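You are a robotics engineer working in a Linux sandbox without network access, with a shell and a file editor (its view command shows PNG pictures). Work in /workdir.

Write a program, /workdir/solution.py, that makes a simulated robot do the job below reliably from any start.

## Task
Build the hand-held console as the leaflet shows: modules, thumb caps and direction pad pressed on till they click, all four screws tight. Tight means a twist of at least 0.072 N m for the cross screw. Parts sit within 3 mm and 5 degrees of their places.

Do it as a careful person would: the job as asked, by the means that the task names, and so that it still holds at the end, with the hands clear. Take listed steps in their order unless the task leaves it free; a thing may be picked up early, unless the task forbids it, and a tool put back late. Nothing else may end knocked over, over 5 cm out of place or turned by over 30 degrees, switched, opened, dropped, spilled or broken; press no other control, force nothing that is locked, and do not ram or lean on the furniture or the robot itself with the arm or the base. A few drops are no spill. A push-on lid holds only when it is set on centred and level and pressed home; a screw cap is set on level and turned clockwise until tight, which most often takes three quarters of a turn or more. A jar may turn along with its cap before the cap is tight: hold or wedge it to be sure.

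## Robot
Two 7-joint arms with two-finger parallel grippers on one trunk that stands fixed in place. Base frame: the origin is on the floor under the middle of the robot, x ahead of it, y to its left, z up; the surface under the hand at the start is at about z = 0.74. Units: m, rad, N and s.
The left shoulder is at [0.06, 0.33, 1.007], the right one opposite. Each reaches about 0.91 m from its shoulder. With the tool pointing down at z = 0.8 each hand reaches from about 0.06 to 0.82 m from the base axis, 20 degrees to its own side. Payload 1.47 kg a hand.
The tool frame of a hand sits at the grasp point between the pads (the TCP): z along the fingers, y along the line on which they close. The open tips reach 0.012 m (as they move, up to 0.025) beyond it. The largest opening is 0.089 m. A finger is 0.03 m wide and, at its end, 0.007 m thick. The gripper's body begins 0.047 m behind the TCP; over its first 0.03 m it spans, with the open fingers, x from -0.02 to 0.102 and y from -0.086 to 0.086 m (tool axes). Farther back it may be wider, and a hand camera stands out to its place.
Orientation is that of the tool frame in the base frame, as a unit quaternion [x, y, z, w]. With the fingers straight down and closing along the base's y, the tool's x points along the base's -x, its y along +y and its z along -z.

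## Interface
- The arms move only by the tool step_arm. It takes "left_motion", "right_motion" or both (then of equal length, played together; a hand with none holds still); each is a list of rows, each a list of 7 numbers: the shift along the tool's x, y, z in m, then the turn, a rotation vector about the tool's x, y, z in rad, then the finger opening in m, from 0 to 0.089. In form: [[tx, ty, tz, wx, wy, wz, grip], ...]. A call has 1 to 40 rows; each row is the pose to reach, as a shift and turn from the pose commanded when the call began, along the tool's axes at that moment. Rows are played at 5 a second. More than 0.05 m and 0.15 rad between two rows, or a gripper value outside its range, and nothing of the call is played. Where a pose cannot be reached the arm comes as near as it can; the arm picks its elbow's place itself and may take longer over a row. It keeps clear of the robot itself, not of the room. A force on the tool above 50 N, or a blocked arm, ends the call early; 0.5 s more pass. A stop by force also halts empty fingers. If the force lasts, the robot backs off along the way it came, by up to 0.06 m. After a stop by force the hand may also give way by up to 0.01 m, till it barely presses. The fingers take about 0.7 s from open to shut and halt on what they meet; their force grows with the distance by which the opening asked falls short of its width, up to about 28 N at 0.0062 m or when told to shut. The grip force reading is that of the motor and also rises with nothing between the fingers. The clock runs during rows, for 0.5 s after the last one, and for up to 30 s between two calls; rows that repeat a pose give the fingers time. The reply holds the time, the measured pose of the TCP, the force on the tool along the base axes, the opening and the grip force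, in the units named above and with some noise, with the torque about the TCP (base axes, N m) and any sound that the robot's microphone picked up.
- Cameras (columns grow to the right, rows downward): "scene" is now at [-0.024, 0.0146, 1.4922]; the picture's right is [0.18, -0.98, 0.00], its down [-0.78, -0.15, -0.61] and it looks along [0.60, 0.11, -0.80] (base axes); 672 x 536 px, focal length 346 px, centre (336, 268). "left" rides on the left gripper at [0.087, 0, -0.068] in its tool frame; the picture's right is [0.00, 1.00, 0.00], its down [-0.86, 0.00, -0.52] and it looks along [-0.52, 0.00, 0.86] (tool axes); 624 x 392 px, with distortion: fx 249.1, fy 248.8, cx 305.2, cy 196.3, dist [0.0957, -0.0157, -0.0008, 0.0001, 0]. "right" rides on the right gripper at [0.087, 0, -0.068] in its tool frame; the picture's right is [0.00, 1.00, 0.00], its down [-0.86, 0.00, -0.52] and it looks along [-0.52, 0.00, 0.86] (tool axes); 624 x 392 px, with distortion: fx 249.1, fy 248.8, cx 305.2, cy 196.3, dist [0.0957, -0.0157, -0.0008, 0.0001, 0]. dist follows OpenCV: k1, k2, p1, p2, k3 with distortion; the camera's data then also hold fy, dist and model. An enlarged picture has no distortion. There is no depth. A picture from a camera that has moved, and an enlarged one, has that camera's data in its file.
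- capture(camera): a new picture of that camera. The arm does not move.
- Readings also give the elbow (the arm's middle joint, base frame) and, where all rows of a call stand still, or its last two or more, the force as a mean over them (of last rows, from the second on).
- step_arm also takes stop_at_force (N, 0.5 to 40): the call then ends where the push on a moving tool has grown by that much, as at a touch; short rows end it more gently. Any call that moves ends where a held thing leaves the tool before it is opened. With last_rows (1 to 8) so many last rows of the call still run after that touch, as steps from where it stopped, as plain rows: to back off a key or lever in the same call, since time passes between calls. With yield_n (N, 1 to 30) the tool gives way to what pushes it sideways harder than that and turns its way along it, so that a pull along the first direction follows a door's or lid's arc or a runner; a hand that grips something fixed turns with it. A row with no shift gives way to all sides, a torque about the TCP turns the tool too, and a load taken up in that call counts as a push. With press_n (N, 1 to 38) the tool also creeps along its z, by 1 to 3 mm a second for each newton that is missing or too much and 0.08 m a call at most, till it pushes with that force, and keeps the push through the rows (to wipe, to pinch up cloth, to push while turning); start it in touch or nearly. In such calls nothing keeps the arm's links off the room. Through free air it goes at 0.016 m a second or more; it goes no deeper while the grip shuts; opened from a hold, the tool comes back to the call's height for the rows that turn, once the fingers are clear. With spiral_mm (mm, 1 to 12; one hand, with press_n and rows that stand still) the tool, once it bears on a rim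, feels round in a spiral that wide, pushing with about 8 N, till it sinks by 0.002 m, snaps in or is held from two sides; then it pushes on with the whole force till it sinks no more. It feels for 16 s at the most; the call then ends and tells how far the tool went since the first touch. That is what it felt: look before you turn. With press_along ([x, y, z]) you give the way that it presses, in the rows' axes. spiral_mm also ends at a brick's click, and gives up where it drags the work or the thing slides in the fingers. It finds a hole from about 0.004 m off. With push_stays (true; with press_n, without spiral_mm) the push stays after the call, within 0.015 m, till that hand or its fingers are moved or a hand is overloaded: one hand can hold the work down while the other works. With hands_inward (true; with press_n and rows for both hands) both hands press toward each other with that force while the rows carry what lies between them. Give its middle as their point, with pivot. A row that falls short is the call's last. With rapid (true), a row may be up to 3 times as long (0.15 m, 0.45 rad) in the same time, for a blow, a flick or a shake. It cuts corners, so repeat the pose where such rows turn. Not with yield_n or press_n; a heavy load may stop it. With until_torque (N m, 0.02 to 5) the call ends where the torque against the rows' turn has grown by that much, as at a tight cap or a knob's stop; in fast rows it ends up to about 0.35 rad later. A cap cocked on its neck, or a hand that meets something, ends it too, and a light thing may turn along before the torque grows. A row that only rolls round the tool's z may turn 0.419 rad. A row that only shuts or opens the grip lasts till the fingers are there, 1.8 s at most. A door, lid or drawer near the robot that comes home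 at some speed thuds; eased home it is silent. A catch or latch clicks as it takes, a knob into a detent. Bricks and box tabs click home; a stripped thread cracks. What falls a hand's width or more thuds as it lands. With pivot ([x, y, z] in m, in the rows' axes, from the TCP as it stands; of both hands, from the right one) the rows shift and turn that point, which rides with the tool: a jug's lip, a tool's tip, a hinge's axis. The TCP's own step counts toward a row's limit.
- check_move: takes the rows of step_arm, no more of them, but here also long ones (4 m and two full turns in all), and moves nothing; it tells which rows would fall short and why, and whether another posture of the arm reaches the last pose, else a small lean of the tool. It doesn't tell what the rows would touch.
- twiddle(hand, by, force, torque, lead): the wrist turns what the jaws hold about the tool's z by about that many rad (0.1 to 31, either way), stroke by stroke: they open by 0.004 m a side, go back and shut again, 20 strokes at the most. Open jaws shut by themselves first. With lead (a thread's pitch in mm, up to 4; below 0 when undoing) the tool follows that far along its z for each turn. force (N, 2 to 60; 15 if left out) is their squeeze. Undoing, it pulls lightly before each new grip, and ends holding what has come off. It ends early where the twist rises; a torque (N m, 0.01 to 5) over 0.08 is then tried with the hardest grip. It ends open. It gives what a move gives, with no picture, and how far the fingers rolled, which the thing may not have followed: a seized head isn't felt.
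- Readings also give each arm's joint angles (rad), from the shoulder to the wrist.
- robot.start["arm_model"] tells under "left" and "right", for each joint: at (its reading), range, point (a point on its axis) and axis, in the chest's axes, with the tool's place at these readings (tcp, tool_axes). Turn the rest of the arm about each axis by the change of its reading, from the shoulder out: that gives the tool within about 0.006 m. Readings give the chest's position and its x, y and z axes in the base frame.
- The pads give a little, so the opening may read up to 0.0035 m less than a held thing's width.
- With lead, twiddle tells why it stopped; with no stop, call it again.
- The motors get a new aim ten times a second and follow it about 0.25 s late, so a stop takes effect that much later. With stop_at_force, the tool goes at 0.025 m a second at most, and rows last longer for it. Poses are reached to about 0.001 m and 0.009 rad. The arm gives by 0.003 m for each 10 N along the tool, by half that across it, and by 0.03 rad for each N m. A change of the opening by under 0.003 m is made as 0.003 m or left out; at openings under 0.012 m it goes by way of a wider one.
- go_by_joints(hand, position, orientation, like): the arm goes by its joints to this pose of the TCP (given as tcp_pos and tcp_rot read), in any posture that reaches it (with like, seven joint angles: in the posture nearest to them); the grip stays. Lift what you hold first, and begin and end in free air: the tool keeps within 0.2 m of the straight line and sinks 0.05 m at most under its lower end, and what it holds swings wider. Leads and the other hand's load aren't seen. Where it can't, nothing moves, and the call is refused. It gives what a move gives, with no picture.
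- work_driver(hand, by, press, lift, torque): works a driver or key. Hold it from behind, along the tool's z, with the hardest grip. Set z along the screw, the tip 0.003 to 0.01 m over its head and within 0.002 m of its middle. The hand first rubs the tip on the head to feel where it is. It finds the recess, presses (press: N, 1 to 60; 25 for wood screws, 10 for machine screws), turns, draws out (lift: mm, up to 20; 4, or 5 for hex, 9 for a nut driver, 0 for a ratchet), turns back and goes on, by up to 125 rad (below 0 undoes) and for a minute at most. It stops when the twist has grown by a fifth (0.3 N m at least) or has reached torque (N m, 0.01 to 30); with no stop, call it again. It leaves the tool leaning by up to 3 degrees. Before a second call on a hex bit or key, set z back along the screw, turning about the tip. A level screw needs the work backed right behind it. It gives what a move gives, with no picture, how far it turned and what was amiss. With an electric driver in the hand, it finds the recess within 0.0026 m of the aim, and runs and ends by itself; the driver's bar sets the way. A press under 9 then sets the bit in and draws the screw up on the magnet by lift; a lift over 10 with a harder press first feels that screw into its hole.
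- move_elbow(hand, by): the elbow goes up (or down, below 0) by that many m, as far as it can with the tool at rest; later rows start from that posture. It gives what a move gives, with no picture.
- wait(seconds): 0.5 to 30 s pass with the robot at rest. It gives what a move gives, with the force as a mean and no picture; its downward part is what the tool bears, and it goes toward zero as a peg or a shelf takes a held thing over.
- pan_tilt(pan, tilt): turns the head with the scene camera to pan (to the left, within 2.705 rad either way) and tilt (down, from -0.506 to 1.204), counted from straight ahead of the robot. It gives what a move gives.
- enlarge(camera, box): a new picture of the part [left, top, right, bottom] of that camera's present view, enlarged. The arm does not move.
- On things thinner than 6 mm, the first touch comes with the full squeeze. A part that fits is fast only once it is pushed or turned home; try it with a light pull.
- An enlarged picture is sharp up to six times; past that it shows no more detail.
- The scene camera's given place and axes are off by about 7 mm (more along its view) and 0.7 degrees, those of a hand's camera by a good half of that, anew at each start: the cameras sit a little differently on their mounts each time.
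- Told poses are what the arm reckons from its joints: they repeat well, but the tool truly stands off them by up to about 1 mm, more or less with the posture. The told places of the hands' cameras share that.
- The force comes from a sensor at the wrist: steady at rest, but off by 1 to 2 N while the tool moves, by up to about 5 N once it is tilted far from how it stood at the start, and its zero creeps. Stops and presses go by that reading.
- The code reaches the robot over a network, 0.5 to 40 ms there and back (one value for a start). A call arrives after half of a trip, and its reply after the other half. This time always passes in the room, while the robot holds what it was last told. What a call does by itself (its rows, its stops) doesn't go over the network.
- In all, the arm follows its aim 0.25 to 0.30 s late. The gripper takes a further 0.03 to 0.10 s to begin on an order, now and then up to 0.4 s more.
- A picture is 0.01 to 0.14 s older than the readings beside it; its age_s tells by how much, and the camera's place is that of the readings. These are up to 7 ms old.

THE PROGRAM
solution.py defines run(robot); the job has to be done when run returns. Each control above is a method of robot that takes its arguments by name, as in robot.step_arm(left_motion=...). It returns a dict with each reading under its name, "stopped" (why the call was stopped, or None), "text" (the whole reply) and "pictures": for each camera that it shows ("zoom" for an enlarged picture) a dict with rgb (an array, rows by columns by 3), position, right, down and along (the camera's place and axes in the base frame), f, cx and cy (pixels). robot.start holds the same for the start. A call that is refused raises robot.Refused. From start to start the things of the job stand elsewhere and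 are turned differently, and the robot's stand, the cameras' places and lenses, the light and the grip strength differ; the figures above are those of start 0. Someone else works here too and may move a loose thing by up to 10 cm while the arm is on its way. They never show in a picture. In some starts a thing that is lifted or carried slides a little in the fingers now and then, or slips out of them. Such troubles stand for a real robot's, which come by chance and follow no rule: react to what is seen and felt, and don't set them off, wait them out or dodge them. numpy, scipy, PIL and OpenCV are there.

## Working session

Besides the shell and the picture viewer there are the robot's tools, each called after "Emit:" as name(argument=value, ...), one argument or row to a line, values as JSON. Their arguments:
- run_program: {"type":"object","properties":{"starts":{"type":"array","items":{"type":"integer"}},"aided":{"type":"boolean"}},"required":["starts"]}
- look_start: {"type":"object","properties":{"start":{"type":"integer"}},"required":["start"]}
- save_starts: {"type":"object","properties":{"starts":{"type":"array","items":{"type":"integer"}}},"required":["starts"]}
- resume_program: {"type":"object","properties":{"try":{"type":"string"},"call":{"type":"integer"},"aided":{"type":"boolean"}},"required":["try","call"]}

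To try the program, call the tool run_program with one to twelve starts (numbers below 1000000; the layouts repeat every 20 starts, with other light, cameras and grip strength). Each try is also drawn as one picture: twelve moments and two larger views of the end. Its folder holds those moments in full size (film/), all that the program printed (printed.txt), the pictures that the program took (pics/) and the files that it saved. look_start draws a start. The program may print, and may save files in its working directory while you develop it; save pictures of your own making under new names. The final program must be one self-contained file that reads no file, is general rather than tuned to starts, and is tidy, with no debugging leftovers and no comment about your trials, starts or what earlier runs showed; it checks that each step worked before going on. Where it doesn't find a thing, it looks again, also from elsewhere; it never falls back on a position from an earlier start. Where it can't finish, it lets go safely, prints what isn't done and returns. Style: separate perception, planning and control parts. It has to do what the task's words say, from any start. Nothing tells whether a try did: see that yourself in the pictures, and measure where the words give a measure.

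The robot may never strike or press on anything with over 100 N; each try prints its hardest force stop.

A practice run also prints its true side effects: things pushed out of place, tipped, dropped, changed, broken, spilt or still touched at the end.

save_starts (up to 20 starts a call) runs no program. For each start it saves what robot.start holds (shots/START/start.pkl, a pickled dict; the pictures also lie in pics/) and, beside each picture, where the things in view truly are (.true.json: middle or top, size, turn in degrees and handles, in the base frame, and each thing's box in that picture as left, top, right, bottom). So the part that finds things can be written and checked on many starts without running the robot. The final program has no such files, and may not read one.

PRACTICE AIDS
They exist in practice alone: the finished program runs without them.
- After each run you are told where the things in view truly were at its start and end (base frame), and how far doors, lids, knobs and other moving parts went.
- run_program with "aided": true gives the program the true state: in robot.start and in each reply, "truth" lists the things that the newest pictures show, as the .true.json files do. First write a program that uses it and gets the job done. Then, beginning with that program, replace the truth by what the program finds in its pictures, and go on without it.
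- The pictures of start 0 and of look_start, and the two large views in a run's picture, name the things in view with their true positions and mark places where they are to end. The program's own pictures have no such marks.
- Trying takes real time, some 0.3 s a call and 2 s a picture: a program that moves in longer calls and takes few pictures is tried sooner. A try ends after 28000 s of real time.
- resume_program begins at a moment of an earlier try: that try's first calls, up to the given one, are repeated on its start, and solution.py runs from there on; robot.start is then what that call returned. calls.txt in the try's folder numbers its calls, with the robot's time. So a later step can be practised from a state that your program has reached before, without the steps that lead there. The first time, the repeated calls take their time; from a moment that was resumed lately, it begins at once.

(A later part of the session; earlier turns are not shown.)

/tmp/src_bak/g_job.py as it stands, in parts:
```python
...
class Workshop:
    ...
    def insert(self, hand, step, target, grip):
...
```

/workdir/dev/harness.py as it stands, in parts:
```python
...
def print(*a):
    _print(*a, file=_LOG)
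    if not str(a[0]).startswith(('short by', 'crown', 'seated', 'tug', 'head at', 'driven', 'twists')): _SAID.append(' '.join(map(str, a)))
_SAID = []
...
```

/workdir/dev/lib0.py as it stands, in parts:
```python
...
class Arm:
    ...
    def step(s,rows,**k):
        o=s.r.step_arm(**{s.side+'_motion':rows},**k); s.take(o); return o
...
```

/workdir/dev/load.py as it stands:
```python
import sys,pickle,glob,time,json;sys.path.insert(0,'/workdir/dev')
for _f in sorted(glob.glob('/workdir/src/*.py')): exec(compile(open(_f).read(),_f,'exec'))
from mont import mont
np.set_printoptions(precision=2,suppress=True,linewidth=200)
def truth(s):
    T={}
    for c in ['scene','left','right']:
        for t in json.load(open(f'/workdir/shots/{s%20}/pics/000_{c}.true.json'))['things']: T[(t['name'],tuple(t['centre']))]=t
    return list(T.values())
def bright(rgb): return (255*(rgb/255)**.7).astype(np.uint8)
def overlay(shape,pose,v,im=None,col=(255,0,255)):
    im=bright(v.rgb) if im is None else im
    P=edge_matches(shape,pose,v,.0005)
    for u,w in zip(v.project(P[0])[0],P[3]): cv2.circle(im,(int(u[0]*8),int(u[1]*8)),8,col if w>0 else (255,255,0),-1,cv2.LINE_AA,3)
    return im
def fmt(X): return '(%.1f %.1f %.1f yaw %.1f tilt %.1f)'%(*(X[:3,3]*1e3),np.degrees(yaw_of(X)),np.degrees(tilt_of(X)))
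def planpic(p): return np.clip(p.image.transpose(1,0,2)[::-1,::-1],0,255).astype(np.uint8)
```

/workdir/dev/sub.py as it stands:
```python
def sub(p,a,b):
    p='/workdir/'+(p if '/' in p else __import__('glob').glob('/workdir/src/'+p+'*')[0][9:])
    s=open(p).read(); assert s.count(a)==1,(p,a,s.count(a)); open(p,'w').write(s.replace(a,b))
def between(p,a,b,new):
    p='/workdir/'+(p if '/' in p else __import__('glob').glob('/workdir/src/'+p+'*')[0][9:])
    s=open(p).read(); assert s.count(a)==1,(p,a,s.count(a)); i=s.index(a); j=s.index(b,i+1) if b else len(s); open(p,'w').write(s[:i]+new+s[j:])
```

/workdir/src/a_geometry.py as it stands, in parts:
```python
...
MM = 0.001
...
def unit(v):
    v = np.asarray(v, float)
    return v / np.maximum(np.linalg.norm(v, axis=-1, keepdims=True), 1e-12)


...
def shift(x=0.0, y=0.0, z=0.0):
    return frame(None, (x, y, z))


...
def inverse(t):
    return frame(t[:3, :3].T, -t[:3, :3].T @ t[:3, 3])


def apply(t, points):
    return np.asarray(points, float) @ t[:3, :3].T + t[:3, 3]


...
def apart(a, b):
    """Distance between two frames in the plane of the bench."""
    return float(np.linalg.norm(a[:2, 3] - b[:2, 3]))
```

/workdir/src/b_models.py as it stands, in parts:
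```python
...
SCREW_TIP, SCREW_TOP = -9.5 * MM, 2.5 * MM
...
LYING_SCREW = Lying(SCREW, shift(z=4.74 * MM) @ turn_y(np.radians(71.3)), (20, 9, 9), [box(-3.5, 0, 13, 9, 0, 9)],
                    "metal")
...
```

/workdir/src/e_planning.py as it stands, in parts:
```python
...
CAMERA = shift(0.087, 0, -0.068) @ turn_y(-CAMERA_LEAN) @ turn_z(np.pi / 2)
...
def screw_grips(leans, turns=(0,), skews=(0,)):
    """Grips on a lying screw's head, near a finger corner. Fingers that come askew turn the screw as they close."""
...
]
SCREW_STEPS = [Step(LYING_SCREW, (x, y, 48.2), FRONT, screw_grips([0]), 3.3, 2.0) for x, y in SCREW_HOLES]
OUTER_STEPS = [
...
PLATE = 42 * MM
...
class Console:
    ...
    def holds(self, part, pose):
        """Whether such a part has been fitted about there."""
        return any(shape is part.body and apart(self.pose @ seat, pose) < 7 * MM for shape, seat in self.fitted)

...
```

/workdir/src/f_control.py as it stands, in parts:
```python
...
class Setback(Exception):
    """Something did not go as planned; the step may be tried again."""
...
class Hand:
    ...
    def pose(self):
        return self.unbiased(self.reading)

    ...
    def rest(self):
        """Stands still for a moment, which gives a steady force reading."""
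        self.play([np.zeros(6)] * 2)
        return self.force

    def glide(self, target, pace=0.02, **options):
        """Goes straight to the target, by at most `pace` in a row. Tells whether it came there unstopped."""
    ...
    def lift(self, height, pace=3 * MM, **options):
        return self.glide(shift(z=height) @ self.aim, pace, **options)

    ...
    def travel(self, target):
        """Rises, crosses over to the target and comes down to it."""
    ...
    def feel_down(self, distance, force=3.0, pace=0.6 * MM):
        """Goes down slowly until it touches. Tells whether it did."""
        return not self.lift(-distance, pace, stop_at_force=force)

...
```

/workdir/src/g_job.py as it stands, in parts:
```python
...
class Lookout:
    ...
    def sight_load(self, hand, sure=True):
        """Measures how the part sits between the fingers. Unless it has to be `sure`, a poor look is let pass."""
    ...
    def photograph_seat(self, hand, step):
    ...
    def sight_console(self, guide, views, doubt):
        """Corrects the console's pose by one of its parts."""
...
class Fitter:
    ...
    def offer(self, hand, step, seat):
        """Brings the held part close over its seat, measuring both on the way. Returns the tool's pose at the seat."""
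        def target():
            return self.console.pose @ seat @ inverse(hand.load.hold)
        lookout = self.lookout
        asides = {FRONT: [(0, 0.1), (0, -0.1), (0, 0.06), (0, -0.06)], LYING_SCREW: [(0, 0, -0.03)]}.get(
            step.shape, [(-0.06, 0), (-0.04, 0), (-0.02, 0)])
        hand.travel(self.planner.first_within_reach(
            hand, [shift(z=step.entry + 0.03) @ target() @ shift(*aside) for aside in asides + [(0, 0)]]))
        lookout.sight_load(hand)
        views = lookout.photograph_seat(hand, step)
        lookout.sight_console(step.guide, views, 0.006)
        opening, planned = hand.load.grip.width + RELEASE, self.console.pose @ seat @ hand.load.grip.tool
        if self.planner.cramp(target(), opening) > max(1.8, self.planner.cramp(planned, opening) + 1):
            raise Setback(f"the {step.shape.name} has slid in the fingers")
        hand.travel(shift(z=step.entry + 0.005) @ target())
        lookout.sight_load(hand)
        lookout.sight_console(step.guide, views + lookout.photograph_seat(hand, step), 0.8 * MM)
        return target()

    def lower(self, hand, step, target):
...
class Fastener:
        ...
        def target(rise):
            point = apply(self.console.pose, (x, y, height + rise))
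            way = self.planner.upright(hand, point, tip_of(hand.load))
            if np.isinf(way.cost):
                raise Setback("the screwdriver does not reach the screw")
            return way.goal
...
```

```bash
cd /workdir && cat src/b_models.py; cat sm ln
```

```text
# ======================================================================== part models
# A part's frame has its origin in the middle of its underside. In the finished console x points to
# the player's right and y away from the player.

ALWAYS, OUTWARD, INWARD = 0, 1, -1


def outline_line(a, b, z, seen=ALWAYS, weight=1.0):
    """Points on a level edge from a to b, whose outside lies to the right."""
    a, b = np.array(a, float), np.array(b, float)
    length = np.linalg.norm(b - a)
    count = int(np.clip(length / 2.0, 2, 26))
    margin = min(0.25, 1.5 / length)
    along = unit(b - a)
    return [(*(a + s * (b - a)), z, along[1], -along[0], seen, weight)
            for s in np.linspace(margin, 1 - margin, count)]


def outline_polygon(corners, z, seen=ALWAYS, weight=1.0):
    return [point for a, b in zip(corners, corners[1:] + corners[:1])
            for point in outline_line(a, b, z, seen, weight)]


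def outline_rect(x, y, length, width, z, seen=ALWAYS, weight=1.0):
    corners = [(x + sx * length / 2, y + sy * width / 2) for sx, sy in ((-1, -1), (1, -1), (1, 1), (-1, 1))]
    return outline_polygon(corners, z, seen, weight)


def outline_circle(x, y, diameter, z, seen=ALWAYS, weight=1.0, least=10):
    angles = np.linspace(0, 2 * np.pi, int(np.clip(diameter * 1.6, least, 40)), endpoint=False)
    return [(x + diameter / 2 * np.cos(a), y + diameter / 2 * np.sin(a), z, np.cos(a), np.sin(a), seen, weight)
            for a in angles]


def cutout(outline, *measures, top=28, bottom=25):
    """The rims of an opening in a plate. Where the opening's wall is in sight, its lower rim is the clear one."""
    return outline(*measures, top, ALWAYS, 0.3) + outline(*measures, top, OUTWARD) + outline(*measures, bottom, INWARD)


def box(x, y, length, width, bottom, top):
    return x, y, length / 2, width / 2, bottom, top, 0


def cylinder(x, y, diameter, bottom, top):
    return x, y, diameter / 2, diameter / 2, bottom, top, 1


def both_sides(make, places):
    return [item for x, y in places for side in (-1, 1) for item in make(side * x, y)]


class Shape:
    """The visible edges and the solid blocks of a part, with what helps to recognise it.

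    `body` is the shape that is fitted in free space, and `own` its pose in this one's frame.
    """

    def __init__(self, name, size, edges, solids, period=2 * np.pi, tint=None, rests=(0,), hides_edges=True):
        edges = np.array(edges, float)
        self.name = name
        self.size = np.array(size) * MM
        self.radius = float(np.hypot(*self.size[:2]) / 2)
        self.points = edges[:, :3] * MM
        self.normals = np.c_[edges[:, 3:5], np.zeros(len(edges))]
        self.tangents = np.cross(UP, self.normals)
        self.seen = edges[:, 5]
        self.weights = edges[:, 6]
        self.solids = np.array(solids, float) * ([MM] * 6 + [1])
        self.shields = self.solids if hides_edges else []
        self.period = period
        self.tint = tint
        self.rests = np.array(rests) * MM
        self.body, self.own = self, np.eye(4)

    def edges(self, pose, eye):
        """Edge points and their directions in the base frame, and which of them face the eye."""
        points = apply(pose, self.points)
        facing = np.sum(unit(eye - points) * (self.normals @ pose[:3, :3].T), axis=1)
        return points, self.tangents @ pose[:3, :3].T, (self.seen == ALWAYS) | (facing * self.seen > 0.2)


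SCREW_HOLES = [(sx * 110.65, sy * 45.65) for sx, sy in ((-1, -1), (1, 1), (1, -1), (-1, 1))]
CORNERS = [(110.65, -45.65), (110.65, 45.65)]
STUDS = [(94, -22), (94, 30), (20, -22), (20, 33)]
BUTTONS = [(86, -8.4), (86, -23.6), (78.4, -16), (93.6, -16)]

BACK = Shape(
    "back shell", (240, 110, 39),
    outline_rect(0, 0, 240.2, 110.1, 14) + outline_rect(0, 0, 234.1, 104.1, 13.8)
    + both_sides(lambda x, y: outline_rect(x, y, 5.2, 5.2, 39.1, weight=2), CORNERS)
    + both_sides(lambda x, y: outline_circle(x, y, 6.85, 13), STUDS)
    + both_sides(lambda x, y: outline_circle(x, y, 32, 6.6, weight=0.3), [(57.5, -31)])
    + outline_rect(0, 7, 64.6, 40, 7, weight=0.3),
    [box(0, 0, 240, 110, 0, 3), box(0, -53.5, 240, 3, 0, 14), box(0, 53.5, 240, 3, 0, 14),
     box(-118.5, 0, 3, 110, 0, 14), box(118.5, 0, 3, 110, 0, 14)]
    + both_sides(lambda x, y: [box(x, y, 12, 12, 0, 39)], CORNERS)
    + both_sides(lambda x, y: [cylinder(x, y, 7, 0, 13)], STUDS + [(64, 4)]),
    tint="pale")

BOARD = Shape(
    "main board", (204, 64, 32),
    outline_rect(0, 0, 204, 64.1, 1.5)
    + both_sides(lambda x, y: outline_circle(x, y, 4.5, 1.7, weight=2), [(64, 0)])
    + outline_rect(-23.75, 17, 37.2, 4.9, 8.6) + outline_rect(-23.75, -17, 37.2, 4.9, 8.6)
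    + outline_rect(33.15, 14, 21.9, 4.9, 8.6) + outline_rect(33.15, -14, 21.9, 4.9, 8.6)
    + outline_rect(7.95, 0, 13.9, 25.8, 11.1)
    + both_sides(lambda x, y: outline_rect(x, y, 15.9, 15.7, 13.6), [(86, 19)])
    + outline_circle(-86, -16, 18.1, 10.1) + outline_circle(-86, -16, 10, 22.1)
    + outline_circle(86, -16, 28.6, 1.7, OUTWARD)
    + [point for x, y in BUTTONS for point in outline_circle(x, y, 8.5, 32.1)],
    [box(0, 0, 204, 64, 0, 1.6), box(7.95, 0, 14, 26, 1.6, 11), cylinder(86, -16, 28.6, 1.6, 28),
     cylinder(-86, -16, 18, 1.6, 10), cylinder(-86, -16, 10, 1.6, 22)]
    + [box(x, side * y, length, 4.9, 1.6, 8.6) for x, y, length in ((-23.75, 17, 37.2), (33.15, 14, 21.9))
       for side in (-1, 1)]
    + [cylinder(x, y, 8.5, 28, 32) for x, y in BUTTONS]
    + both_sides(lambda x, y: [box(x, y, 16, 16, 1.6, 13.6), cylinder(x, y, 4, 13, 31)], [(86, 19)])
    + both_sides(lambda x, y: [box(x, y, 9, 9, 1.6, 24.5)], [(47.5, 26.5), (47.5, -26.5)]),
    tint="green", rests=(14, 0))

FRONT = Shape(
    "front shell", (240, 110, 28),
    outline_rect(0, 0, 240.2, 109.9, 28) + cutout(outline_rect, 0, 4, 94.2, 54.1)
    + both_sides(lambda x, y: cutout(outline_circle, x, y, 31), [(86, -12)])
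    + both_sides(lambda x, y: cutout(outline_circle, x, y, 21.7), [(86, 23)])
    + both_sides(lambda x, y: outline_circle(x, y, 5.5, 28.2, weight=2), CORNERS),
    [box(0, -39, 240, 32, 0, 28), box(0, 43, 240, 24, 0, 28), box(-83.5, 0, 73, 110, 0, 28),
     box(83.5, 0, 73, 110, 0, 28)],
    tint="teal", hides_edges=False)

SCREEN = Shape(
    "screen", (100, 58, 6),
    outline_rect(0, 0, 99.2, 57.4, 6.1) + outline_rect(0, 0, 99.8, 58, 0, OUTWARD, 0.5),
    [box(0, 0, 100, 58, 0, 6)], period=np.pi, tint="dark", rests=(14, 0))

BATTERY = Shape(
    "battery", (60, 36, 9.4),
    outline_rect(0, 0, 58, 34.8, 9.4) + outline_rect(0, 0, 59.9, 36, 0, OUTWARD, 0.5)
    + outline_line((-21.6, -17), (-21.6, 17), 9.4, weight=0.5),
    [box(0, 0, 60, 36, 0, 9)], tint="yellow")

SPEAKER = Shape(
    "speaker", (28, 28, 8.6),
    outline_circle(0, 0, 27.9, 8.6) + outline_circle(0, 0, 24.8, 8.6, weight=0.5),
    [cylinder(0, 0, 28, 0, 8.6)], period=0, tint="dark")

PROCESSOR = Shape(
    "processor module", (40, 40, 15),
    outline_rect(0, 0, 40, 40, 7.6) + outline_rect(0, -17.6, 10.1, 3.15, 7.7, weight=2)
    + [point for fin in np.linspace(-9.475, 9.475, 6) for x in (fin - 0.525, fin + 0.525)
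       for point in outline_line((x, -10), (x, 10), 14.6, weight=0.3)],
    [box(0, 0, 40, 40, 6, 7.6), box(0, 0, 20, 20, 7.6, 14.6)], tint="blue")

AMPLIFIER = Shape(
    "amplifier module", (24, 34, 15),
    outline_rect(0, 0, 24, 34, 7.6) + outline_rect(0, -14.6, 10.1, 3.15, 7.7, weight=2)
    + both_sides(lambda x, y: outline_circle(x, y, 6.9, 14.4), [(4.4, 3)]),
    [box(0, 0, 24, 34, 6, 7.6)] + both_sides(lambda x, y: [cylinder(x, y, 6.9, 7.6, 14.4)], [(4.4, 3)]),
    tint="red")

CAP = Shape(
    "thumb cap", (19, 19, 15),
    outline_circle(0, 0, 19, 15) + outline_circle(0, 0, 14.8, 0, OUTWARD, 0.5),
    [cylinder(0, 0, 19, 12.5, 15), cylinder(0, 0, 14.8, 0, 13)], period=0, tint="dark")

PAD = Shape(
    "direction pad", (27, 27, 14),
    [point for k in range(4) for a, b, z in (((4.3, -4.3), (13.5, -4.3), 14), ((13.5, -4.3), (13.5, 4.3), 13.4),
                                            ((13.5, 4.3), (4.3, 4.3), 14))
     for point in outline_line(*apply(turn_z(k * np.pi / 2), [(*a, 0), (*b, 0)])[:, :2], z)],
    [box(0, 0, 27, 8.6, 6, 13.6), box(0, 0, 8.6, 27, 6, 13.6), cylinder(0, 0, 16.5, 0, 6)],
    period=np.pi / 2, tint="orange")

LEAFLET_LEAN = np.radians(28)
LEAFLET = Shape(
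    "leaflet", (60, 420, 260),
    [point for y in (-210, -105, 0, 105) for point in outline_line((0, y), (0, y + 105), 0)]
    + [(z * np.tan(LEAFLET_LEAN), side * 210, z, 0, side, ALWAYS, 4) for z in (6, 12, 18, 24) for side in (-1, 1)],
    [box(75, 0, 150, 430, 0, 300)])


class Turned(Shape):
    """A round thing about its own z. Its flanks, given as heights and radii, show as outlines from any side."""

    def __init__(self, name, size, rims, flanks, spacing, solids):
        super().__init__(name, size, rims, solids, period=0)
        self.flanks = np.array([(z, r0 + (z - z0) * (r1 - r0) / (z1 - z0), (r1 - r0) / (z1 - z0))
                                for flank in flanks for (z0, r0), (z1, r1) in zip(flank, flank[1:])
                                for z in np.arange(z0 + min(spacing, z1 - z0) / 2, z1, spacing)]) * [MM, MM, 1]
        self.weights = np.r_[self.weights, np.ones(2 * len(self.flanks))]

    def edges(self, pose, eye):
        points, tangents, visible = super().edges(pose, eye)
        x, y, z = apply(inverse(pose), eye)
        heights, radii, slopes = np.tile(self.flanks, (2, 1)).T
        grazing = (radii + slopes * (z - heights)) / max(np.hypot(x, y), 1e-6)
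        angles = np.arctan2(y, x) + np.repeat((-1, 1), len(self.flanks)) * np.arccos(np.clip(grazing, -1, 1))
        outward = np.c_[np.cos(angles), np.sin(angles), np.zeros(len(angles))]
        return (np.r_[points, apply(pose, outward * radii[:, None] + heights[:, None] * UP)],
                np.r_[tangents, unit(UP + slopes[:, None] * outward) @ pose[:3, :3].T],
                np.r_[visible, np.abs(grazing) < 0.95])


class Lying(Shape):
    """A round thing at rest on the bench, seen from above: a level shape whose x runs from its tip to its back."""

    def __init__(self, turned, own, size, solids, tint):
        points, tangents, visible = turned.edges(own, UP)
        visible &= ~hidden(points, UP, turned.solids, own)
        rows = [(*point / MM, *unit(np.cross(tangent, UP))[:2], ALWAYS, 1)
                for point, tangent in zip(points[visible], tangents[visible])]
        super().__init__(turned.name, size, rows, solids, tint=tint)
        self.body, self.own = turned, own


def finger_reach(width):
    """How far the finger tips stand beyond the TCP at this opening."""
    return float(np.sqrt(0.055 ** 2 - (width / 2 - 0.009) ** 2) - 0.030)


def gripper_solids(width):
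    """The fingers and their links in the tool frame."""
    half, tip = width / 2 / MM, finger_reach(width) / MM
    solids = [solid for side in (-1, 1) for solid in (
        box(0, side * (half + 3.5), 31, 8, tip - 38, tip + 0.5),
        box(0, side * (half + 10.5), 19, 8, tip - 48, tip - 8.5),
        box(0, side * (half / 2 + 28), 30, half + 50, -50, tip - 42))]
    return np.array(solids, float) * ([MM] * 6 + [1])


def hidden(points, eye, solids, pose, inset=0.4 * MM):
    """Which points lie behind one of the solids, seen from the eye."""
    local = inverse(pose)
    start = apply(local, points)[:, None]
    ray = apply(local, eye) - start
    ray = np.where(np.abs(ray) < 1e-9, 1e-9, ray)
    centre = np.c_[solids[:, :2], solids[:, 4:6].mean(axis=1)]
    half = np.c_[solids[:, 2:4], (solids[:, 5] - solids[:, 4]) / 2] - inset
    ends = np.sort([(centre - half - start) / ray, (centre + half - start) / ray], axis=0)
    enter, leave = np.maximum(ends[0].max(axis=2), 0), np.minimum(ends[1].min(axis=2), 1)
    offset, level = (start - centre)[..., :2], ray[..., :2]
    nearest = np.clip(-(offset * level).sum(axis=2) / (level ** 2).sum(axis=2), enter, leave)
    through_round = np.linalg.norm(offset + nearest[..., None] * level, axis=2) < half[:, 0]
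    return ((enter < leave) & ((solids[:, 6] == 0) | through_round)).any(axis=1)


def clearance(points, solids, pose):
    """The least distance from the points to the solids; below zero inside."""
    local = apply(inverse(pose), points)[:, None]
    side = np.abs(local[..., :2] - solids[:, :2])
    gap_box = side - solids[:, 2:4]
    gap_box = np.linalg.norm(np.maximum(gap_box, 0), axis=2) + np.minimum(gap_box.max(axis=2), 0)
    gap = np.where(solids[:, 6] > 0, np.linalg.norm(side, axis=2) - solids[:, 2], gap_box)
    rise = np.maximum(local[..., 2] - solids[:, 5], solids[:, 4] - local[..., 2])
    return float((np.hypot(np.maximum(gap, 0), np.maximum(rise, 0)) + np.minimum(np.maximum(gap, rise), 0)).min())


SCREW_TIP, SCREW_TOP = -9.5 * MM, 2.5 * MM
SCREW = Turned(
    "screw", (9, 9, 12),
    outline_circle(0, 0, 8.9, -1.5, OUTWARD, least=20) + outline_circle(0, 0, 8.9, 1.1, OUTWARD, least=20)
    + outline_circle(0, 0, 7.35, 2.5, weight=0.5, least=20) + outline_circle(0, 0, 5.7, 2.5, weight=0.5, least=20)
    + outline_circle(0, 0, 3.4, -9.5, OUTWARD, 0.7),
    [[(-8.4, 2.35), (-2.8, 2.35)], [(-1.55, 4.45), (1.2, 4.45)]], 0.75, [cylinder(0, 0, 8.6, -1.5, 2.2)])
LYING_SCREW = Lying(SCREW, shift(z=4.74 * MM) @ turn_y(np.radians(71.3)), (20, 9, 9), [box(-3.5, 0, 13, 9, 0, 9)],
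                    "metal")

DRIVER_TIP = -103.3 * MM
BLADE_RIM = outline_circle(0, 0, 6, -87.7, OUTWARD, 3, least=20)
BLADE_FLANKS = [[(-103, 1.2), (-101.5, 2.4), (-99, 2.9), (-88, 2.9)], [(-87, 3), (-6, 3)]]
HANDLE_FLANK = [(0, 10), (1.5, 11.8), (4.5, 13), (9, 13.1), (15, 12.3), (23, 12.5), (30, 13.8), (40, 15.5), (50, 16.2),
                (86, 16.5), (92, 16.2), (96, 15), (99, 12.3), (101, 8.5)]
DRIVER_SOLIDS = [cylinder(0, 0, 5.6, -98, 0), cylinder(0, 0, 23.6, 2, 36), cylinder(0, 0, 29.5, 38, 93)]
BLADE = Turned("blade", (6, 6, 103), BLADE_RIM, BLADE_FLANKS, 2.5, DRIVER_SOLIDS)
DRIVER = Turned(
    "screwdriver", (33, 33, 205),
    BLADE_RIM + outline_circle(0, 0, 24.6, 23.4, OUTWARD) + outline_circle(0, 0, 32, 85.7, OUTWARD),
    BLADE_FLANKS + [HANDLE_FLANK], 2.5, DRIVER_SOLIDS)
LYING_DRIVER = Lying(DRIVER, shift(z=11.3 * MM) @ turn_y(np.radians(86.3)), (205, 33, 32),
                     [box(-52, 0, 100, 6, 0, 14), box(50, 0, 104, 32, 0, 31)], "yellow")
#!/bin/bash
# sm RUN : one-line-per-task summary
grep -n "TASK\|CHECK\|setback\|short by\|^seated\|^tug\|^crown\|^head at\|^driven\|REFUSED\|Error" $(ls -d runs/$1*)/log.txt | cut -c1-85 | sed 's/  */ /g; s/^[0-9]*:short by/sb/; s/^[0-9]*:CHECKPOINT [0-9]* call/ck/; s/^[0-9]*:seated [a-z ]*\[ *\([-0-9.]*\) *\([-0-9.]*\) *\([-0-9.]*\).*\]/seat \1 \2 \3/; s/fit the //; s/^[0-9]*:tug \(.....\).*/tug \1/; s/:TASK/:T/; s/^[0-9]*:head at/head/; s/^[0-9]*:driven/driven/; s/tighten a screw/tighten/; s/setback: /!/' | tr '\n' ';' | sed 's/;\([0-9]*:T \)/\n\1/g' | tail -${2:-30}; echo
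#!/bin/bash
# ln RUN from to [width] : compact full log lines
sed -n "$2,$3p" $(ls -d runs/$1*)/log.txt | sed 's/  */ /g; s/ r[0-9.]* / /; s/{.stop_at_force.: \([0-9.]*\)}/sf\1/; s/ tilt 0.0//; s/\[ /[/g; s/ \]/]/g; s/stopped in row \([0-9]*\).*/STOP\1/; s/.pivot.: \[[^]]*\],* *//; s/.press_n.: /pn/; s/.until_torque.: /ut/; s/0\. 0\. 0\. 0\. 0\. 0\./0/' | cut -c1-${4:-170}
```

```bash
cd /workdir && ./sm 052_start23; cat dev/fv.py; cat /tmp/t.py; ls runs | tail -30; df -h /workdir | tail -1
```

```text
1:T 0 lay out the back shell;ck 90
94:T 1 speaker;sb 1.5;seat -0.15 0.05 -0.04 0.87;ck 131
146:T 2 speaker;sb 1.72;seat 0.35 -0.39 0.03 0.92;ck 176
203:T 3 battery;sb 0.21;seat 0.52 -0.21 1.52 0.86;ck 213
252:T 4 main board;sb 0.02;seat 0.29 -0.16 -0.15 0.87;ck 257
302:T 5 amplifier module;sb 2.52;seat -0.27 -0.03 0.22 0.99;ck 305
362:T 6 processor module;sb 2.46;seat -0.2 0. 0.02 0.97;ck 364
432:T 7 screen;sb 0.26;seat 0.41 0.29 -0.54 0.87;ck 411
486:T 8 front shell;sb 2.46;seat -0.2 0.63 0.12 0.94;ck 459
538:T 9 screw;sb 1.8;seat -0.58 -0.2 0.23 0.95;ck 562
645:T 10 screw;sb -0.01;seat -0.34 0.21 -0.61 0.95;ck 612
706:T 11 screw;sb 7.78;805:tug -0.1;sb 4.09;sb 3.99;tug 0.099;sb 7.58;848:tug 0.4;sb 8.46;868:tug -0.1;sb 8.73;888:tug -0.1;sb 8.65;908:tug 1.7;909:!the screw does not go into its place;sb 1.64;seat 0.01 -0.27 0.5 0.94;ck 876
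999:T 12 screw;sb 2.79;sb 2.79;tug 0.199;sb 2.05;sb 2.05;tug 0.199;sb 1.68;seat 0.39 0.51 -0.04 0.19;1102:!the screw does not sit in its place;seat 0.11 -0.1 1.41 0.33;1182:!the screw does not sit in the fingers as it should;sb 4.33;sb 4.43;tug 0.199;sb 1.93;seat -1.65 0.58 0.15 0.25;1284:!the screw does not sit in its place;seat -0.11 -0.39 0.07 0.34;sb 0.31;seat -0.88 0.22 0.06 0.16;1367:!the screw does not sit in its place;seat -0.07 0.09 -0.23 0.31;1456:!no screw is to be seen;
exec(open('/workdir/dev/load.py').read())
from PIL import Image
import os
SHAPES = {s.name + ('*' if isinstance(s, Turned) else ''): s for s in list(globals().values()) if isinstance(s, Shape)}
def load_fits(run):
    run=glob.glob(f'/workdir/runs/{run}*')[0]
    F=pickle.load(open(run+'/fits.pkl','rb'));files=sorted(glob.glob(run+'/pics/*.png'))
    index={}
    for f in files:
        j=json.load(open(f[:-4]+'.json'))
        j=j.get('camera',j) if isinstance(j.get('camera'),dict) else j
        index.setdefault((tuple(np.round(j['position'],4)),round(j['cx'],1),round(j['cy'],1)),[]).append(f)
    def views(entry):
        out=[]
        for n,p,m,c in entry[4]:
            fs=index[(tuple(np.round(p['position'],4)),round(p['cx'],1),round(p['cy'],1))]
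            v=View(dict(p,rgb=np.array(Image.open(fs[-1]).convert('RGB'))),m,c);v.n=n;out.append(v)
        return out
    return F,views
def last_with(F,n): return [e for e in F if any(v[0]==n for v in e[4])]
if __name__=='__main__' and len(sys.argv)>2:
    F,views=load_fits(sys.argv[1]);ims=[]
    for n in map(int,sys.argv[2:]):
        E=last_with(F,n);v=[v for v in views(E[-1]) if v.n==n][0];im=None
        for k,(name,e) in enumerate({e[1]:e for e in E}.items()):
            sh,X=SHAPES[name],e[2]
            if isinstance(sh,Lying): sh,X=sh.body,X@sh.own
            im=overlay(sh,X,v,im,[(255,0,255),(0,255,0),(0,128,255)][k%3])
        cv2.putText(im,str(n),(5,20),0,.6,(255,255,0),2);ims.append(im)
    mont(ims,'/workdir/pics/m.png',2 if len(ims)<5 else 3,1 if len(ims)<5 else .8)
import sys; ARG=sys.argv[1:]; sys.argv=['x']; exec(open('/workdir/dev/fv.py').read())
out=[]
for run in ARG:
    F,views=load_fits(run)
    for i,e in enumerate(F):
        if e[0]=='seated_fit' and e[1] in('screw*','thumb cap','direction pad') and i>4 and F[i-1][1]=='front shell' and F[i-2][1]=='front shell' and F[i-2][0]=='settle_fit':
            ref,second=F[i-1],F[i-2]; first=F[i-4]
            if first[1]!='front shell' or first[0]!='track': continue
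            seat=inverse(ref[2])@e[3]
            def err(X,R): return (inverse(R@seat)@X@seat)[:3,3]*1e3
            bl=[]
            vr=views(ref); R=track(FRONT,levelled(ref[3]),vr,0.008,[(SHAPES[e[1]].solids,e[3])])
            A=track(FRONT,levelled(first[3]),views(first),0.006)
            B=settle_fit(FRONT,A.pose,views(second),0.8*MM,0.004)
            out.append(np.r_[err(second[2],ref[2]),err(B.pose,R.pose),err(R.pose,ref[2])])
            print(run,e[1],[v[0] for v in second[4]],'old',out[-1][:3],'new',out[-1][3:6],'q%.2f'%B.quality,'ref moved',out[-1][6:],'q%.2f'%R.quality,flush=True)
print(np.sqrt(np.mean(np.square(out),axis=0)))
038_start0
039_start0
040_start0
040_start3
041_start0
042_start0
043_start0
044_start0
045_start0
046_start0
047_start0
048_start0
049_start1
049_start2
049_start4
049_start5
050_start1
051_start1
052_start23
052_start26
052_start27
052_start28
052_start29
052_start30
052_start31
052_start32
053_start28
054_start30
055_start30
056_start30
/dev/vda        252G  7.3G   74G   9% /
```

```bash
cd /workdir && ./ln 052_start23 780 850 200
```

```text
 #677 t804 step r 2x[-0.5 0.42 -0.45 -2.61 -6.57 1.51 19.] p [509.8 40.3 767.4] F [-0.2 -0.2 -0.2] M [20. -30. 10.] w19.2 g0 
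 #678 t805 step r 2x[0.74 -0.73 -0.24 -2.78 1.91 1.52 19.] p [508.7 41.3 767.7] F [0. 0. -0.1] M [0. 10. 10.] w19.2 g0 
 #679 t807 step r 4x[0 1.] p [508.8 41.4 767.8] F [0.1 -0.1 -0.1] M [20. 30. 10.] w8.7 g28 
 #680 t808 step r 4x[-0. 0.03 -6. 0. 0. 0. 1.] sf8 p [508.5 41.2 773.1] F [0.2 0. -0.4] M [-10. 30. 10.] w8.7 g28 
 #681 t809 step r 4x[-0.04 0.26 -59.99 0. 0. 0. 1.] p [508.1 40.8 833.3] F [0. -0.2 -0.4] M [30. 0. 0.] w8.7 g28 
> offer right screw (114.5 -43.4 46.7 yaw 30.0 tilt 71.3) [731s]
 #682 t810 go_b r [0.69 0.65 -0.03 1.51 0.35 1.06 -1.2] p [499.9 95.5 838.3] F [0.4 -1.1 -0.7] M [190. 80. -30.] w8.7 g28 
 #683 t812 go_b r [0.62 0.76 0.04 1.39 0.66 1.13 -1.49] p [491.9 148. 843.] F [1.1 -1.6 -0.9] M [270. 190. -20.] w8.7 g28 
 #684 t813 go_b r [0.65 0.92 0.05 1.38 1.46 1.13 -2.23] p [474.1 254.1 850.4] F [2.4 -2.4 -0.4] M [160. 150. 180.] w8.7 g28 
 held_fit screw [685] (465.4 272.9 831.2 yaw 112.1 tilt 70.0) q0.90 s34 moved [2.33 0.25 0.24 0.5 -19.93 1.35]
 track front shell [686, 687] (397.5 187.9 753.7 yaw 84.1 tilt 0.7) q0.96 s91 moved [-0.25 0.66 -1.19 -5.52 10.15 8.34]
 #688 t814 step r 2x[-4.09 -1.89 30.86 6.04 12.05 -11.45 1.] p [461. 278.5 837.3] F [2.8 -2.3 0.] M [110. 140. 240.] w8.7 g28 
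 #689 t816 step r 3x[-23.09 0.33 7.92 2.97 0.58 -1.3 1.] sf5 p [461.6 278.6 812.5] F [2.5 -2.3 -0.1] M [110. 130. 210.] w8.7 g28 
 held_fit screw [690] (452.9 297.7 793.4 yaw 113.4 tilt 69.9) q0.77 s31 moved [0.24 0.04 0.12 1.27 -11.58 3.91]
 settle_fit front shell [686, 687, 691, 692] (396.6 188.3 752.7 yaw 83.7 tilt 0.6) q0.93 s177 moved [0.24 0.95 -0.9 1.63 -1.3 -5.56]
> lower right screw (460.5 277.6 802.1 yaw 114.9 tilt 107.5) [741s]
 #693 t817 step r 2x[0 1.] p [461.7 278.4 812.2] F [2.4 -2.3 -0.2] M [120. 130. 200.] w8.7 g28 
 #694 t818 step r 2x[-2.49 -0.89 1.29 -8.94 14.63 -1.16 1.] p [460.1 279. 811.4] F [2. -3.4 3.] M [170. 180. 220.] w8.7 g28 
 #695 t819 step r 2x[-2.12 0.32 -0.13 -8.33 0.22 4.78 1.] p [460.6 279.1 811.2] F [0.8 -3.4 5.6] M [200. 240. 250.] w8.7 g27 
 #696 t820 step r 2x[-1.89 -0.17 -0.1 2.79 -9.15 1.94 1.] p [460.9 279.3 811.1] F [1.6 -2.2 7.2] M [240. 200. 220.] w8.7 g28 
 #697 t821 step r 23x[-8.57 -0.1 2.65 0. 0. 0. 1.] sf1.5 p [461.1 278.4 811.4] F [2.7 -2.5 1.] M [110. 140. 240.] w8.7 g28 STOP5
 #698 t822 step r 2x[0 1.] p [460.9 278.4 811.4] F [2.5 -2.3 0.2] M [140. 140. 220.] w8.7 g28 
short by 7.78
 #699 t823 step r 1x[2.09 0.01 -0.67 0. 0. 0. 1.] p [461.1 278.4 813.7] F [2.7 -2.7 -0.1] M [130. 140. 200.] w8.7 g28 
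 #700 t824 step r 2x[0 1.] p [461. 278.4 813.5] F [2.6 -2.6 0.] M [120. 130. 210.] w8.7 g28 
tug -0.1
> offer right screw (114.5 -43.4 46.7 yaw 30.0 tilt 71.3) [751s]
 #701 t825 step r 2x[22.59 0.17 -7.28 0. 0. 0. 1.] p [460.9 278.5 837.] F [2.7 -2.3 -0.3] M [140. 150. 220.] w8.7 g28 
 #702 t826 step r 1x[-0.32 -0.14 -29.95 1.76 8.57 -1.58 1.] p [472.1 251.6 846.5] F [2.4 -2.6 -0.1] M [120. 110. 160.] w8.7 g28 
 held_fit screw [703] (463.3 270.7 827.8 yaw 114.4 tilt 70.8) q0.85 s33 moved [0.07 -0.02 -0. -1.27 0.51 -4.15]
 track front shell [704, 705] (396.8 188.4 752.4 yaw 83.9 tilt 0.2) q0.91 s96 moved [0.13 -0.19 -0.33 -1.47 3.48 2.41]
 #706 t827 step r 2x[0.67 0.39 30.49 9.58 4.19 3.73 1.] p [461. 279.3 837.7] F [2.6 -2.6 -0.1] M [120. 120. 190.] w8.7 g28 
 #707 t828 step r 3x[-25.09 -0.33 7.21 1.03 0.78 -0.5 1.] sf5 p [460.9 278.7 811.9] F [2.7 -2.4 0.] M [120. 130. 220.] w8.7 g28 
 held_fit screw [708] (451.5 297.7 792.9 yaw 112.8 tilt 71.0) q0.73 s29 moved [-0.09 0.03 0. 1.39 -0.37 4.58]
 settle_fit front shell [704, 705, 709, 710] (396.0 188.6 752.1 yaw 83.6 tilt 0.2) q0.92 s175 moved [0.19 0.82 -0.35 1.25 -0.38 -5.19]
> lower right screw (460.3 277.5 801.8 yaw 114.8 tilt 107.1) [758s]
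 #711 t830 step r 2x[0 1.] p [460.8 278.5 811.7] F [2.7 -2.3 -0.2] M [140. 130. 220.] w8.7 g28 
 #712 t830 step r 2x[-2.33 0.4 0.56 -6.53 2.68 -3.52 1.] p [461.9 278.9 811.1] F [2.2 -3.4 3.2] M [130. 150. 230.] w8.7 g28 
 #713 t831 step r 2x[-1.73 -0.77 0.45 -8.4 0.68 -2.83 1.] p [460.3 277.2 807.8] F [2.7 -2.6 0.6] M [140. 180. 250.] w8.7 g28 
 #714 t832 step r 2x[1.68 1.39 0.37 2.63 -0.01 1.86 1.] p [461.7 279.6 808.1] F [2.5 -2.7 -2.7] M [50. 120. 250.] w8.7 g28 
 #715 t834 step r 16x[-5.81 -0.08 1.81 0. 0. 0. 1.] sf1.5 p [461.5 279.8 807.6] F [2.6 -2.2 0.5] M [110. 120. 210.] w8.7 g28 STOP7
 #716 t835 step r 2x[0 1.] p [461.5 279.8 807.6] F [2.5 -2.4 0.3] M [100. 120. 200.] w8.7 g28 
short by 4.09
 #717 t837 step r 14x[-5.35 -0.03 1.62 0. 0. 0. 1.] sf1.5 p [461.8 280.1 807.4] F [2.6 -2.1 0.8] M [120. 130. 210.] w8.7 g28 STOP5
 #718 t838 step r 2x[0 1.] p [461.8 280. 807.5] F [2.6 -2.2 0.5] M [100. 120. 220.] w8.7 g28 
short by 3.99
 #719 t838 step r 1x[2.11 0.01 -0.64 0. 0. 0. 1.] p [461.9 279.7 809.6] F [2.6 -2.3 -0.3] M [140. 130. 210.] w8.7 g27 
 #720 t839 step r 2x[0 1.] p [461.9 279.7 809.6] F [2.6 -2.3 -0.2] M [130. 130. 230.] w8.7 g28 
tug 0.09999999999999998
> offer right screw (115.3 -43.0 46.7 yaw 30.0 tilt 71.3) [774s]
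 #721 t840 step r 2x[28.14 0.18 -8.53 0. 0. 0. 1.] p [461.4 279.7 839.1] F [2.7 -2.3 0.] M [100. 120. 220.] w8.7 g28 
 #722 t841 step r 1x[-2.1 -0.54 -29.45 3.17 -4.02 -2.57 1.] p [472.2 252.9 845.8] F [2.5 -2.3 0.2] M [60. 90. 190.] w8.7 g28 
 held_fit screw [723] (463.8 272.2 826.4 yaw 115.0 tilt 71.6) q0.87 s33 moved [-0.82 0.04 -0.06 -2.1 6.27 -6.69]
 track front shell [724, 725] (397.4 191.6 751.8 yaw 84.3 tilt 0.1) q0.85 s96 moved [3.15 -1.1 -0.25 2.35 -0.56 11.78]
 #726 t842 step r 2x[2.12 0.92 33.35 16.32 -3.51 6.61 1.] p [460.5 282.4 838.3] F [2.7 -2.5 0.1] M [100. 130. 210.] w8.7 g28 
 #727 t844 step r 3x[-24.73 -0.01 8.51 0.19 0.96 5.04 1.] sf5 p [459.8 283.8 812.4] F [2.6 -2.3 0.1] M [120. 120. 190.] w8.7 g28 
 held_fit screw [728] (450.6 302.6 792.7 yaw 114.4 tilt 71.6) q0.84 s32 moved [-0.05 -0.07 -0.03 -1.87 2.47 -5.98]
 settle_fit front shell [724, 725, 729, 730] (397.5 191.4 752.2 yaw 84.3 tilt 0.1) q0.90 s179 moved [-0.22 -0.15 0.41 0.01 1.21 1.]
> lower right screw (460.4 282.1 802.8 yaw 112.9 tilt 107.4) [780s]
 #731 t845 step r 2x[0 1.] p [459.7 283.8 812.4] F [2.5 -2.1 0.2] M [110. 120. 190.] w8.7 g28 
 #732 t846 step r 2x[-2.31 0.91 -0.45 -1.89 -3.92 2.69 1.] p [461.8 283.6 812.] F [2.6 -2.4 3.7] M [170. 140. 180.] w8.7 g28 
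 #733 t847 step r 2x[-1.62 -0.92 0.44 -1.12 1.3 2.51 1.] p [461.8 283.5 811.9] F [3. -2.2 4.5] M [200. 150. 200.] w8.7 g28 
 #734 t848 step r 2x[-1.5 -0.88 0.49 -0.77 -0.22 4.86 1.] p [461.2 282.9 812.] F [3.3 -4.2 7.4] M [180. 160. 220.] w8.7 g28 
 #735 t850 step r 23x[-8.57 0.07 2.68 0. 0. 0. 1.] sf1.5 p [460.4 283.1 812.] F [3.3 -2.6 1.] M [120. 110. 210.] w8.7 g28 STOP7
 #736 t851 step r 2x[0 1.] p [459.3 282.8 812.1] F [2.7 -2.5 0.7] M [140. 130. 190.] w8.7 g28 
short by 7.58
 #737 t852 step r 1x[2.1 -0.04 -0.66 0. 0. 0. 1.] p [459.1 282.7 814.] F [2.4 -2.4 -0.2] M [120. 120. 180.] w8.7 g28 
 #738 t852 step r 2x[0 1.] p [459.2 282.8 814.2] F [2.5 -2.3 -0.2] M [130. 140. 190.] w8.7 g28 
tug 0.4
> offer right screw (113.8 -43.9 46.7 yaw 30.0 tilt 71.3) [793s]
 #739 t853 step r 2x[22.59 -0.42 -7.14 0. 0. 0. 1.] p [459.1 283.3 838.6] F [2.4 -2.2 -0.3] M [130. 140. 190.] w8.7 g28 
```

```bash
cd /workdir && python3 dev/fv.py 052_start23 685 686 687 690 691 692
```

```text
(no output)
```

View /workdir/pics/m.png

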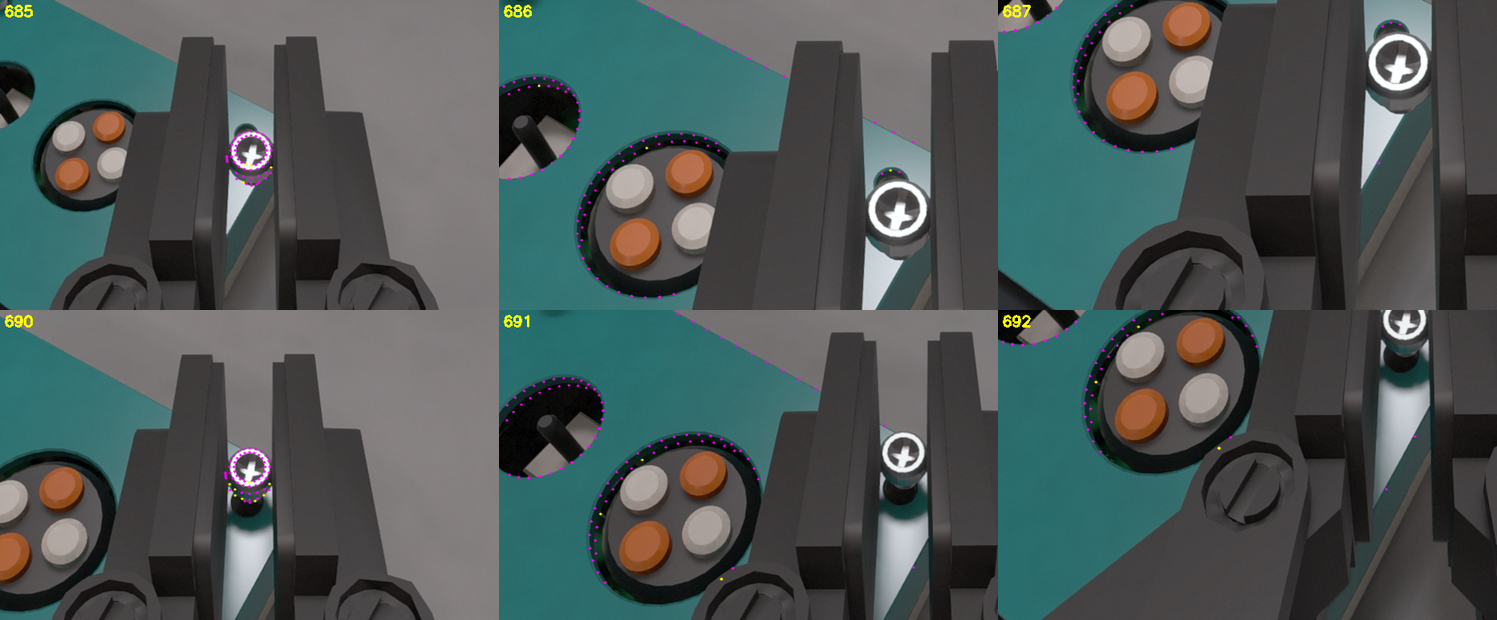

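```bash
cd /workdir && cat > /tmp/e.py <<'EOF'
import sys; sys.path.insert(0,'dev')
from sub import *
sub('g_','''LYING_SCREW: [(0, 0, -0.03)]}.get(
            step.shape, [(-0.06, 0), (-0.04, 0), (-0.02, 0)])''','''
                  LYING_SCREW: [(-0.025, 0, -0.09), (-0.015, 0, -0.06), (0, 0, -0.03)]
                  }.get(step.shape, [(-0.06, 0), (-0.04, 0), (-0.02, 0)])''')
sub('g_','(0, 0.06), (0, -0.06)], \n','(0, 0.06), (0, -0.06)],\n')
sub('g_','''        hand.travel(shift(z=step.entry + 0.005) @ target())
        lookout.sight_load(hand)
        lookout.sight_console(step.guide, views + lookout.photograph_seat(hand, step), 0.8 * MM)
        return target()
''','''        hand.travel(shift(z=step.entry + (0.008 if step.shape is LYING_SCREW else 0.005)) @ target())
        lookout.sight_load(hand)
        lookout.sight_console(step.guide, views + lookout.photograph_seat(hand, step), 0.8 * MM)
        if step.shape is LYING_SCREW:
            self.gauge_screw(hand, step)
        return target()

    def gauge_screw(self, hand, step):
        """Touches the front shell with the held screw. That tells how far from the camera it is, which pictures do not."""
        inward = -unit(self.console.pose[:3, :2] @ step.seat[:2, 3])
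        hand.glide(shift(*7 * MM * inward) @ hand.aim)
        hand.rest()
        if not hand.feel_down(0.013, 1.5, 0.5 * MM):
            raise Setback("the screw does not meet the front shell")
        hand.rest()
        tip = apply(hand.load.hold @ LYING_SCREW.own, (0, 0, SCREW_TIP))
        sight = tip - CAMERA[:3, 3]
        error = apply(inverse(self.console.pose) @ hand.pose, tip)[2] - PLATE
        print("gauge", error * 1e3)
        hand.load.hold = shift(*-sight * error / (hand.pose[2, :3] @ sight)) @ hand.load.hold
        hand.lift(0.004)
        self.lookout.sight_load(hand)
''')
sub('e_','screw_grips([0]), 3.3, 2.0)','screw_grips([0]), 3.3, 1.3)')
sub('e_','apart(self.pose @ seat, pose) < 7 * MM','apart(self.pose @ seat, pose) < 0.012')
EOF
python3 /tmp/e.py; sed -i "s/'short by', 'crown'/'short by', 'gauge', 'crown'/" dev/harness.py; sed -i 's/\^tug\\|/^tug\\|^gauge\\|/; s/s\/:TASK/s\/^[0-9]*:gauge \\(.....\\).*\/g \\1\/; s\/:TASK/' sm; cat sm; echo "052_start23 8 16" > dev/ck.txt; ./mk m2
```

```text
#!/bin/bash
# sm RUN : one-line-per-task summary
grep -n "TASK\|CHECK\|setback\|short by\|^seated\|^tug\|^gauge\|^crown\|^head at\|^driven\|REFUSED\|Error" $(ls -d runs/$1*)/log.txt | cut -c1-85 | sed 's/  */ /g; s/^[0-9]*:short by/sb/; s/^[0-9]*:CHECKPOINT [0-9]* call/ck/; s/^[0-9]*:seated [a-z ]*\[ *\([-0-9.]*\) *\([-0-9.]*\) *\([-0-9.]*\).*\]/seat \1 \2 \3/; s/fit the //; s/^[0-9]*:tug \(.....\).*/tug \1/; s/^[0-9]*:gauge \(.....\).*/g \1/; s/:TASK/:T/; s/^[0-9]*:head at/head/; s/^[0-9]*:driven/driven/; s/tighten a screw/tighten/; s/setback: /!/' | tr '\n' ';' | sed 's/;\([0-9]*:T \)/\n\1/g' | tail -${2:-30}; echo
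```

Emit:
resume_program(
  try="052_start23",
  call=459,
)

```text
start 23: the program ran to its end; ended at 1657 s after 706 calls; force stops 0; side effects: hand driver is still touched; picture: runs/057_start23/film.png
truly, at the start (base frame, m): beige back shell middle [0.391, 0.192, 0.76], turned 84.0 degrees; silver flat battery middle [0.395, 0.001, 0.745], turned 30.0 degrees; green main board middle [0.58, 0.138, 0.756], turned 63.0 degrees; black screen middle [0.703, 0.338, 0.757], turned -86.0 degrees; teal front shell middle [0.62, 0.541, 0.754], turned -22.0 degrees; round speaker middle [0.469, 0.009, 0.744], turned -176.0 degrees; round speaker middle [0.576, -0.253, 0.744], turned -24.0 degrees; blue processor module middle [0.509, -0.097, 0.747], turned 99.0 degrees; red amplifier module middle [0.617, -0.168, 0.747], turned 76.0 degrees; black thumb cap middle [0.704, 0.053, 0.748], turned 92.0 degrees; black thumb cap middle [0.609, 0.002, 0.748], turned 169.0 degrees; orange direction pad middle [0.633, -0.247, 0.747], turned -165.0 degrees; cross screw middle [0.573, 0.0, 0.744], turned -159.0 degrees; cross screw middle [0.391, -0.133, 0.744], turned -172.0 degrees; cross screw middle [0.73, 0.256, 0.744], turned -138.0 degrees; cross screw middle [0.439, -0.089, 0.744], turned -147.0 degrees
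truly, at the end (base frame, m): beige back shell middle [0.395, 0.192, 0.76], turned 82.0 degrees; silver flat battery middle [0.387, 0.193, 0.748], turned 82.0 degrees; green main board middle [0.391, 0.193, 0.769], turned 82.0 degrees; black screen middle [0.39, 0.193, 0.774], turned -98.0 degrees; teal front shell middle [0.395, 0.192, 0.769], turned 82.0 degrees; round speaker middle [0.434, 0.246, 0.747], turned -155.0 degrees; round speaker middle [0.418, 0.13, 0.747], turned -32.0 degrees; blue processor module middle [0.387, 0.17, 0.763], turned 81.0 degrees; red amplifier module middle [0.395, 0.226, 0.763], turned 81.0 degrees; black thumb cap middle [0.703, 0.051, 0.748], turned 89.0 degrees; black thumb cap middle [0.606, 0.001, 0.748], turned 169.0 degrees; orange direction pad middle [0.633, -0.247, 0.747], turned -165.0 degrees; cross screw middle [0.365, 0.308, 0.781], turned -155.0 degrees; cross screw middle [0.424, 0.076, 0.781], turned 85.0 degrees; cross screw middle [0.455, 0.295, 0.781], turned 38.0 degrees; cross screw middle [0.334, 0.089, 0.781], turned 98.0 degrees
setback: the screwdriver slipped out of the fingers
setback: the screwdriver slipped out of the fingers
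DONE
```

```bash
cd /workdir && ./sm 057
```

```text
1:T 9 screw;g 2.390;sb -0.51;seat -0.64 -0.37 0.38 0.95;ck 520
68:T 10 screw;g -0.21;sb 0.18;seat -0.15 0.12 0.07 0.91;ck 619
180:T 11 screw;g 0.734;sb 0.14;seat -0.49 -0.12 0.85 0.88;ck 717
291:T 12 screw;g 1.594;sb 0.03;seat -0.36 -0.03 -0.2 0.9;ck 766
353:T 13 tighten;381:!the screwdriver slipped out of the fingers;442:!the screwdriver slipped out of the fingers;head 6.7;driven True 1.2 [ 0.5 0.99 175.84];ck 1008
575:T 14 tighten;head 6.9;driven True 0.6 [ -0.54 0.16 174.93];ck 1065
638:T 15 tighten;head 6.8;driven True 0.4 [ -1.35 0.04 175.04];ck 1113
696:T 16 tighten;head 5.1;driven True 0.5 [ -2.47 -0.3 174.38];ck 1165;
```

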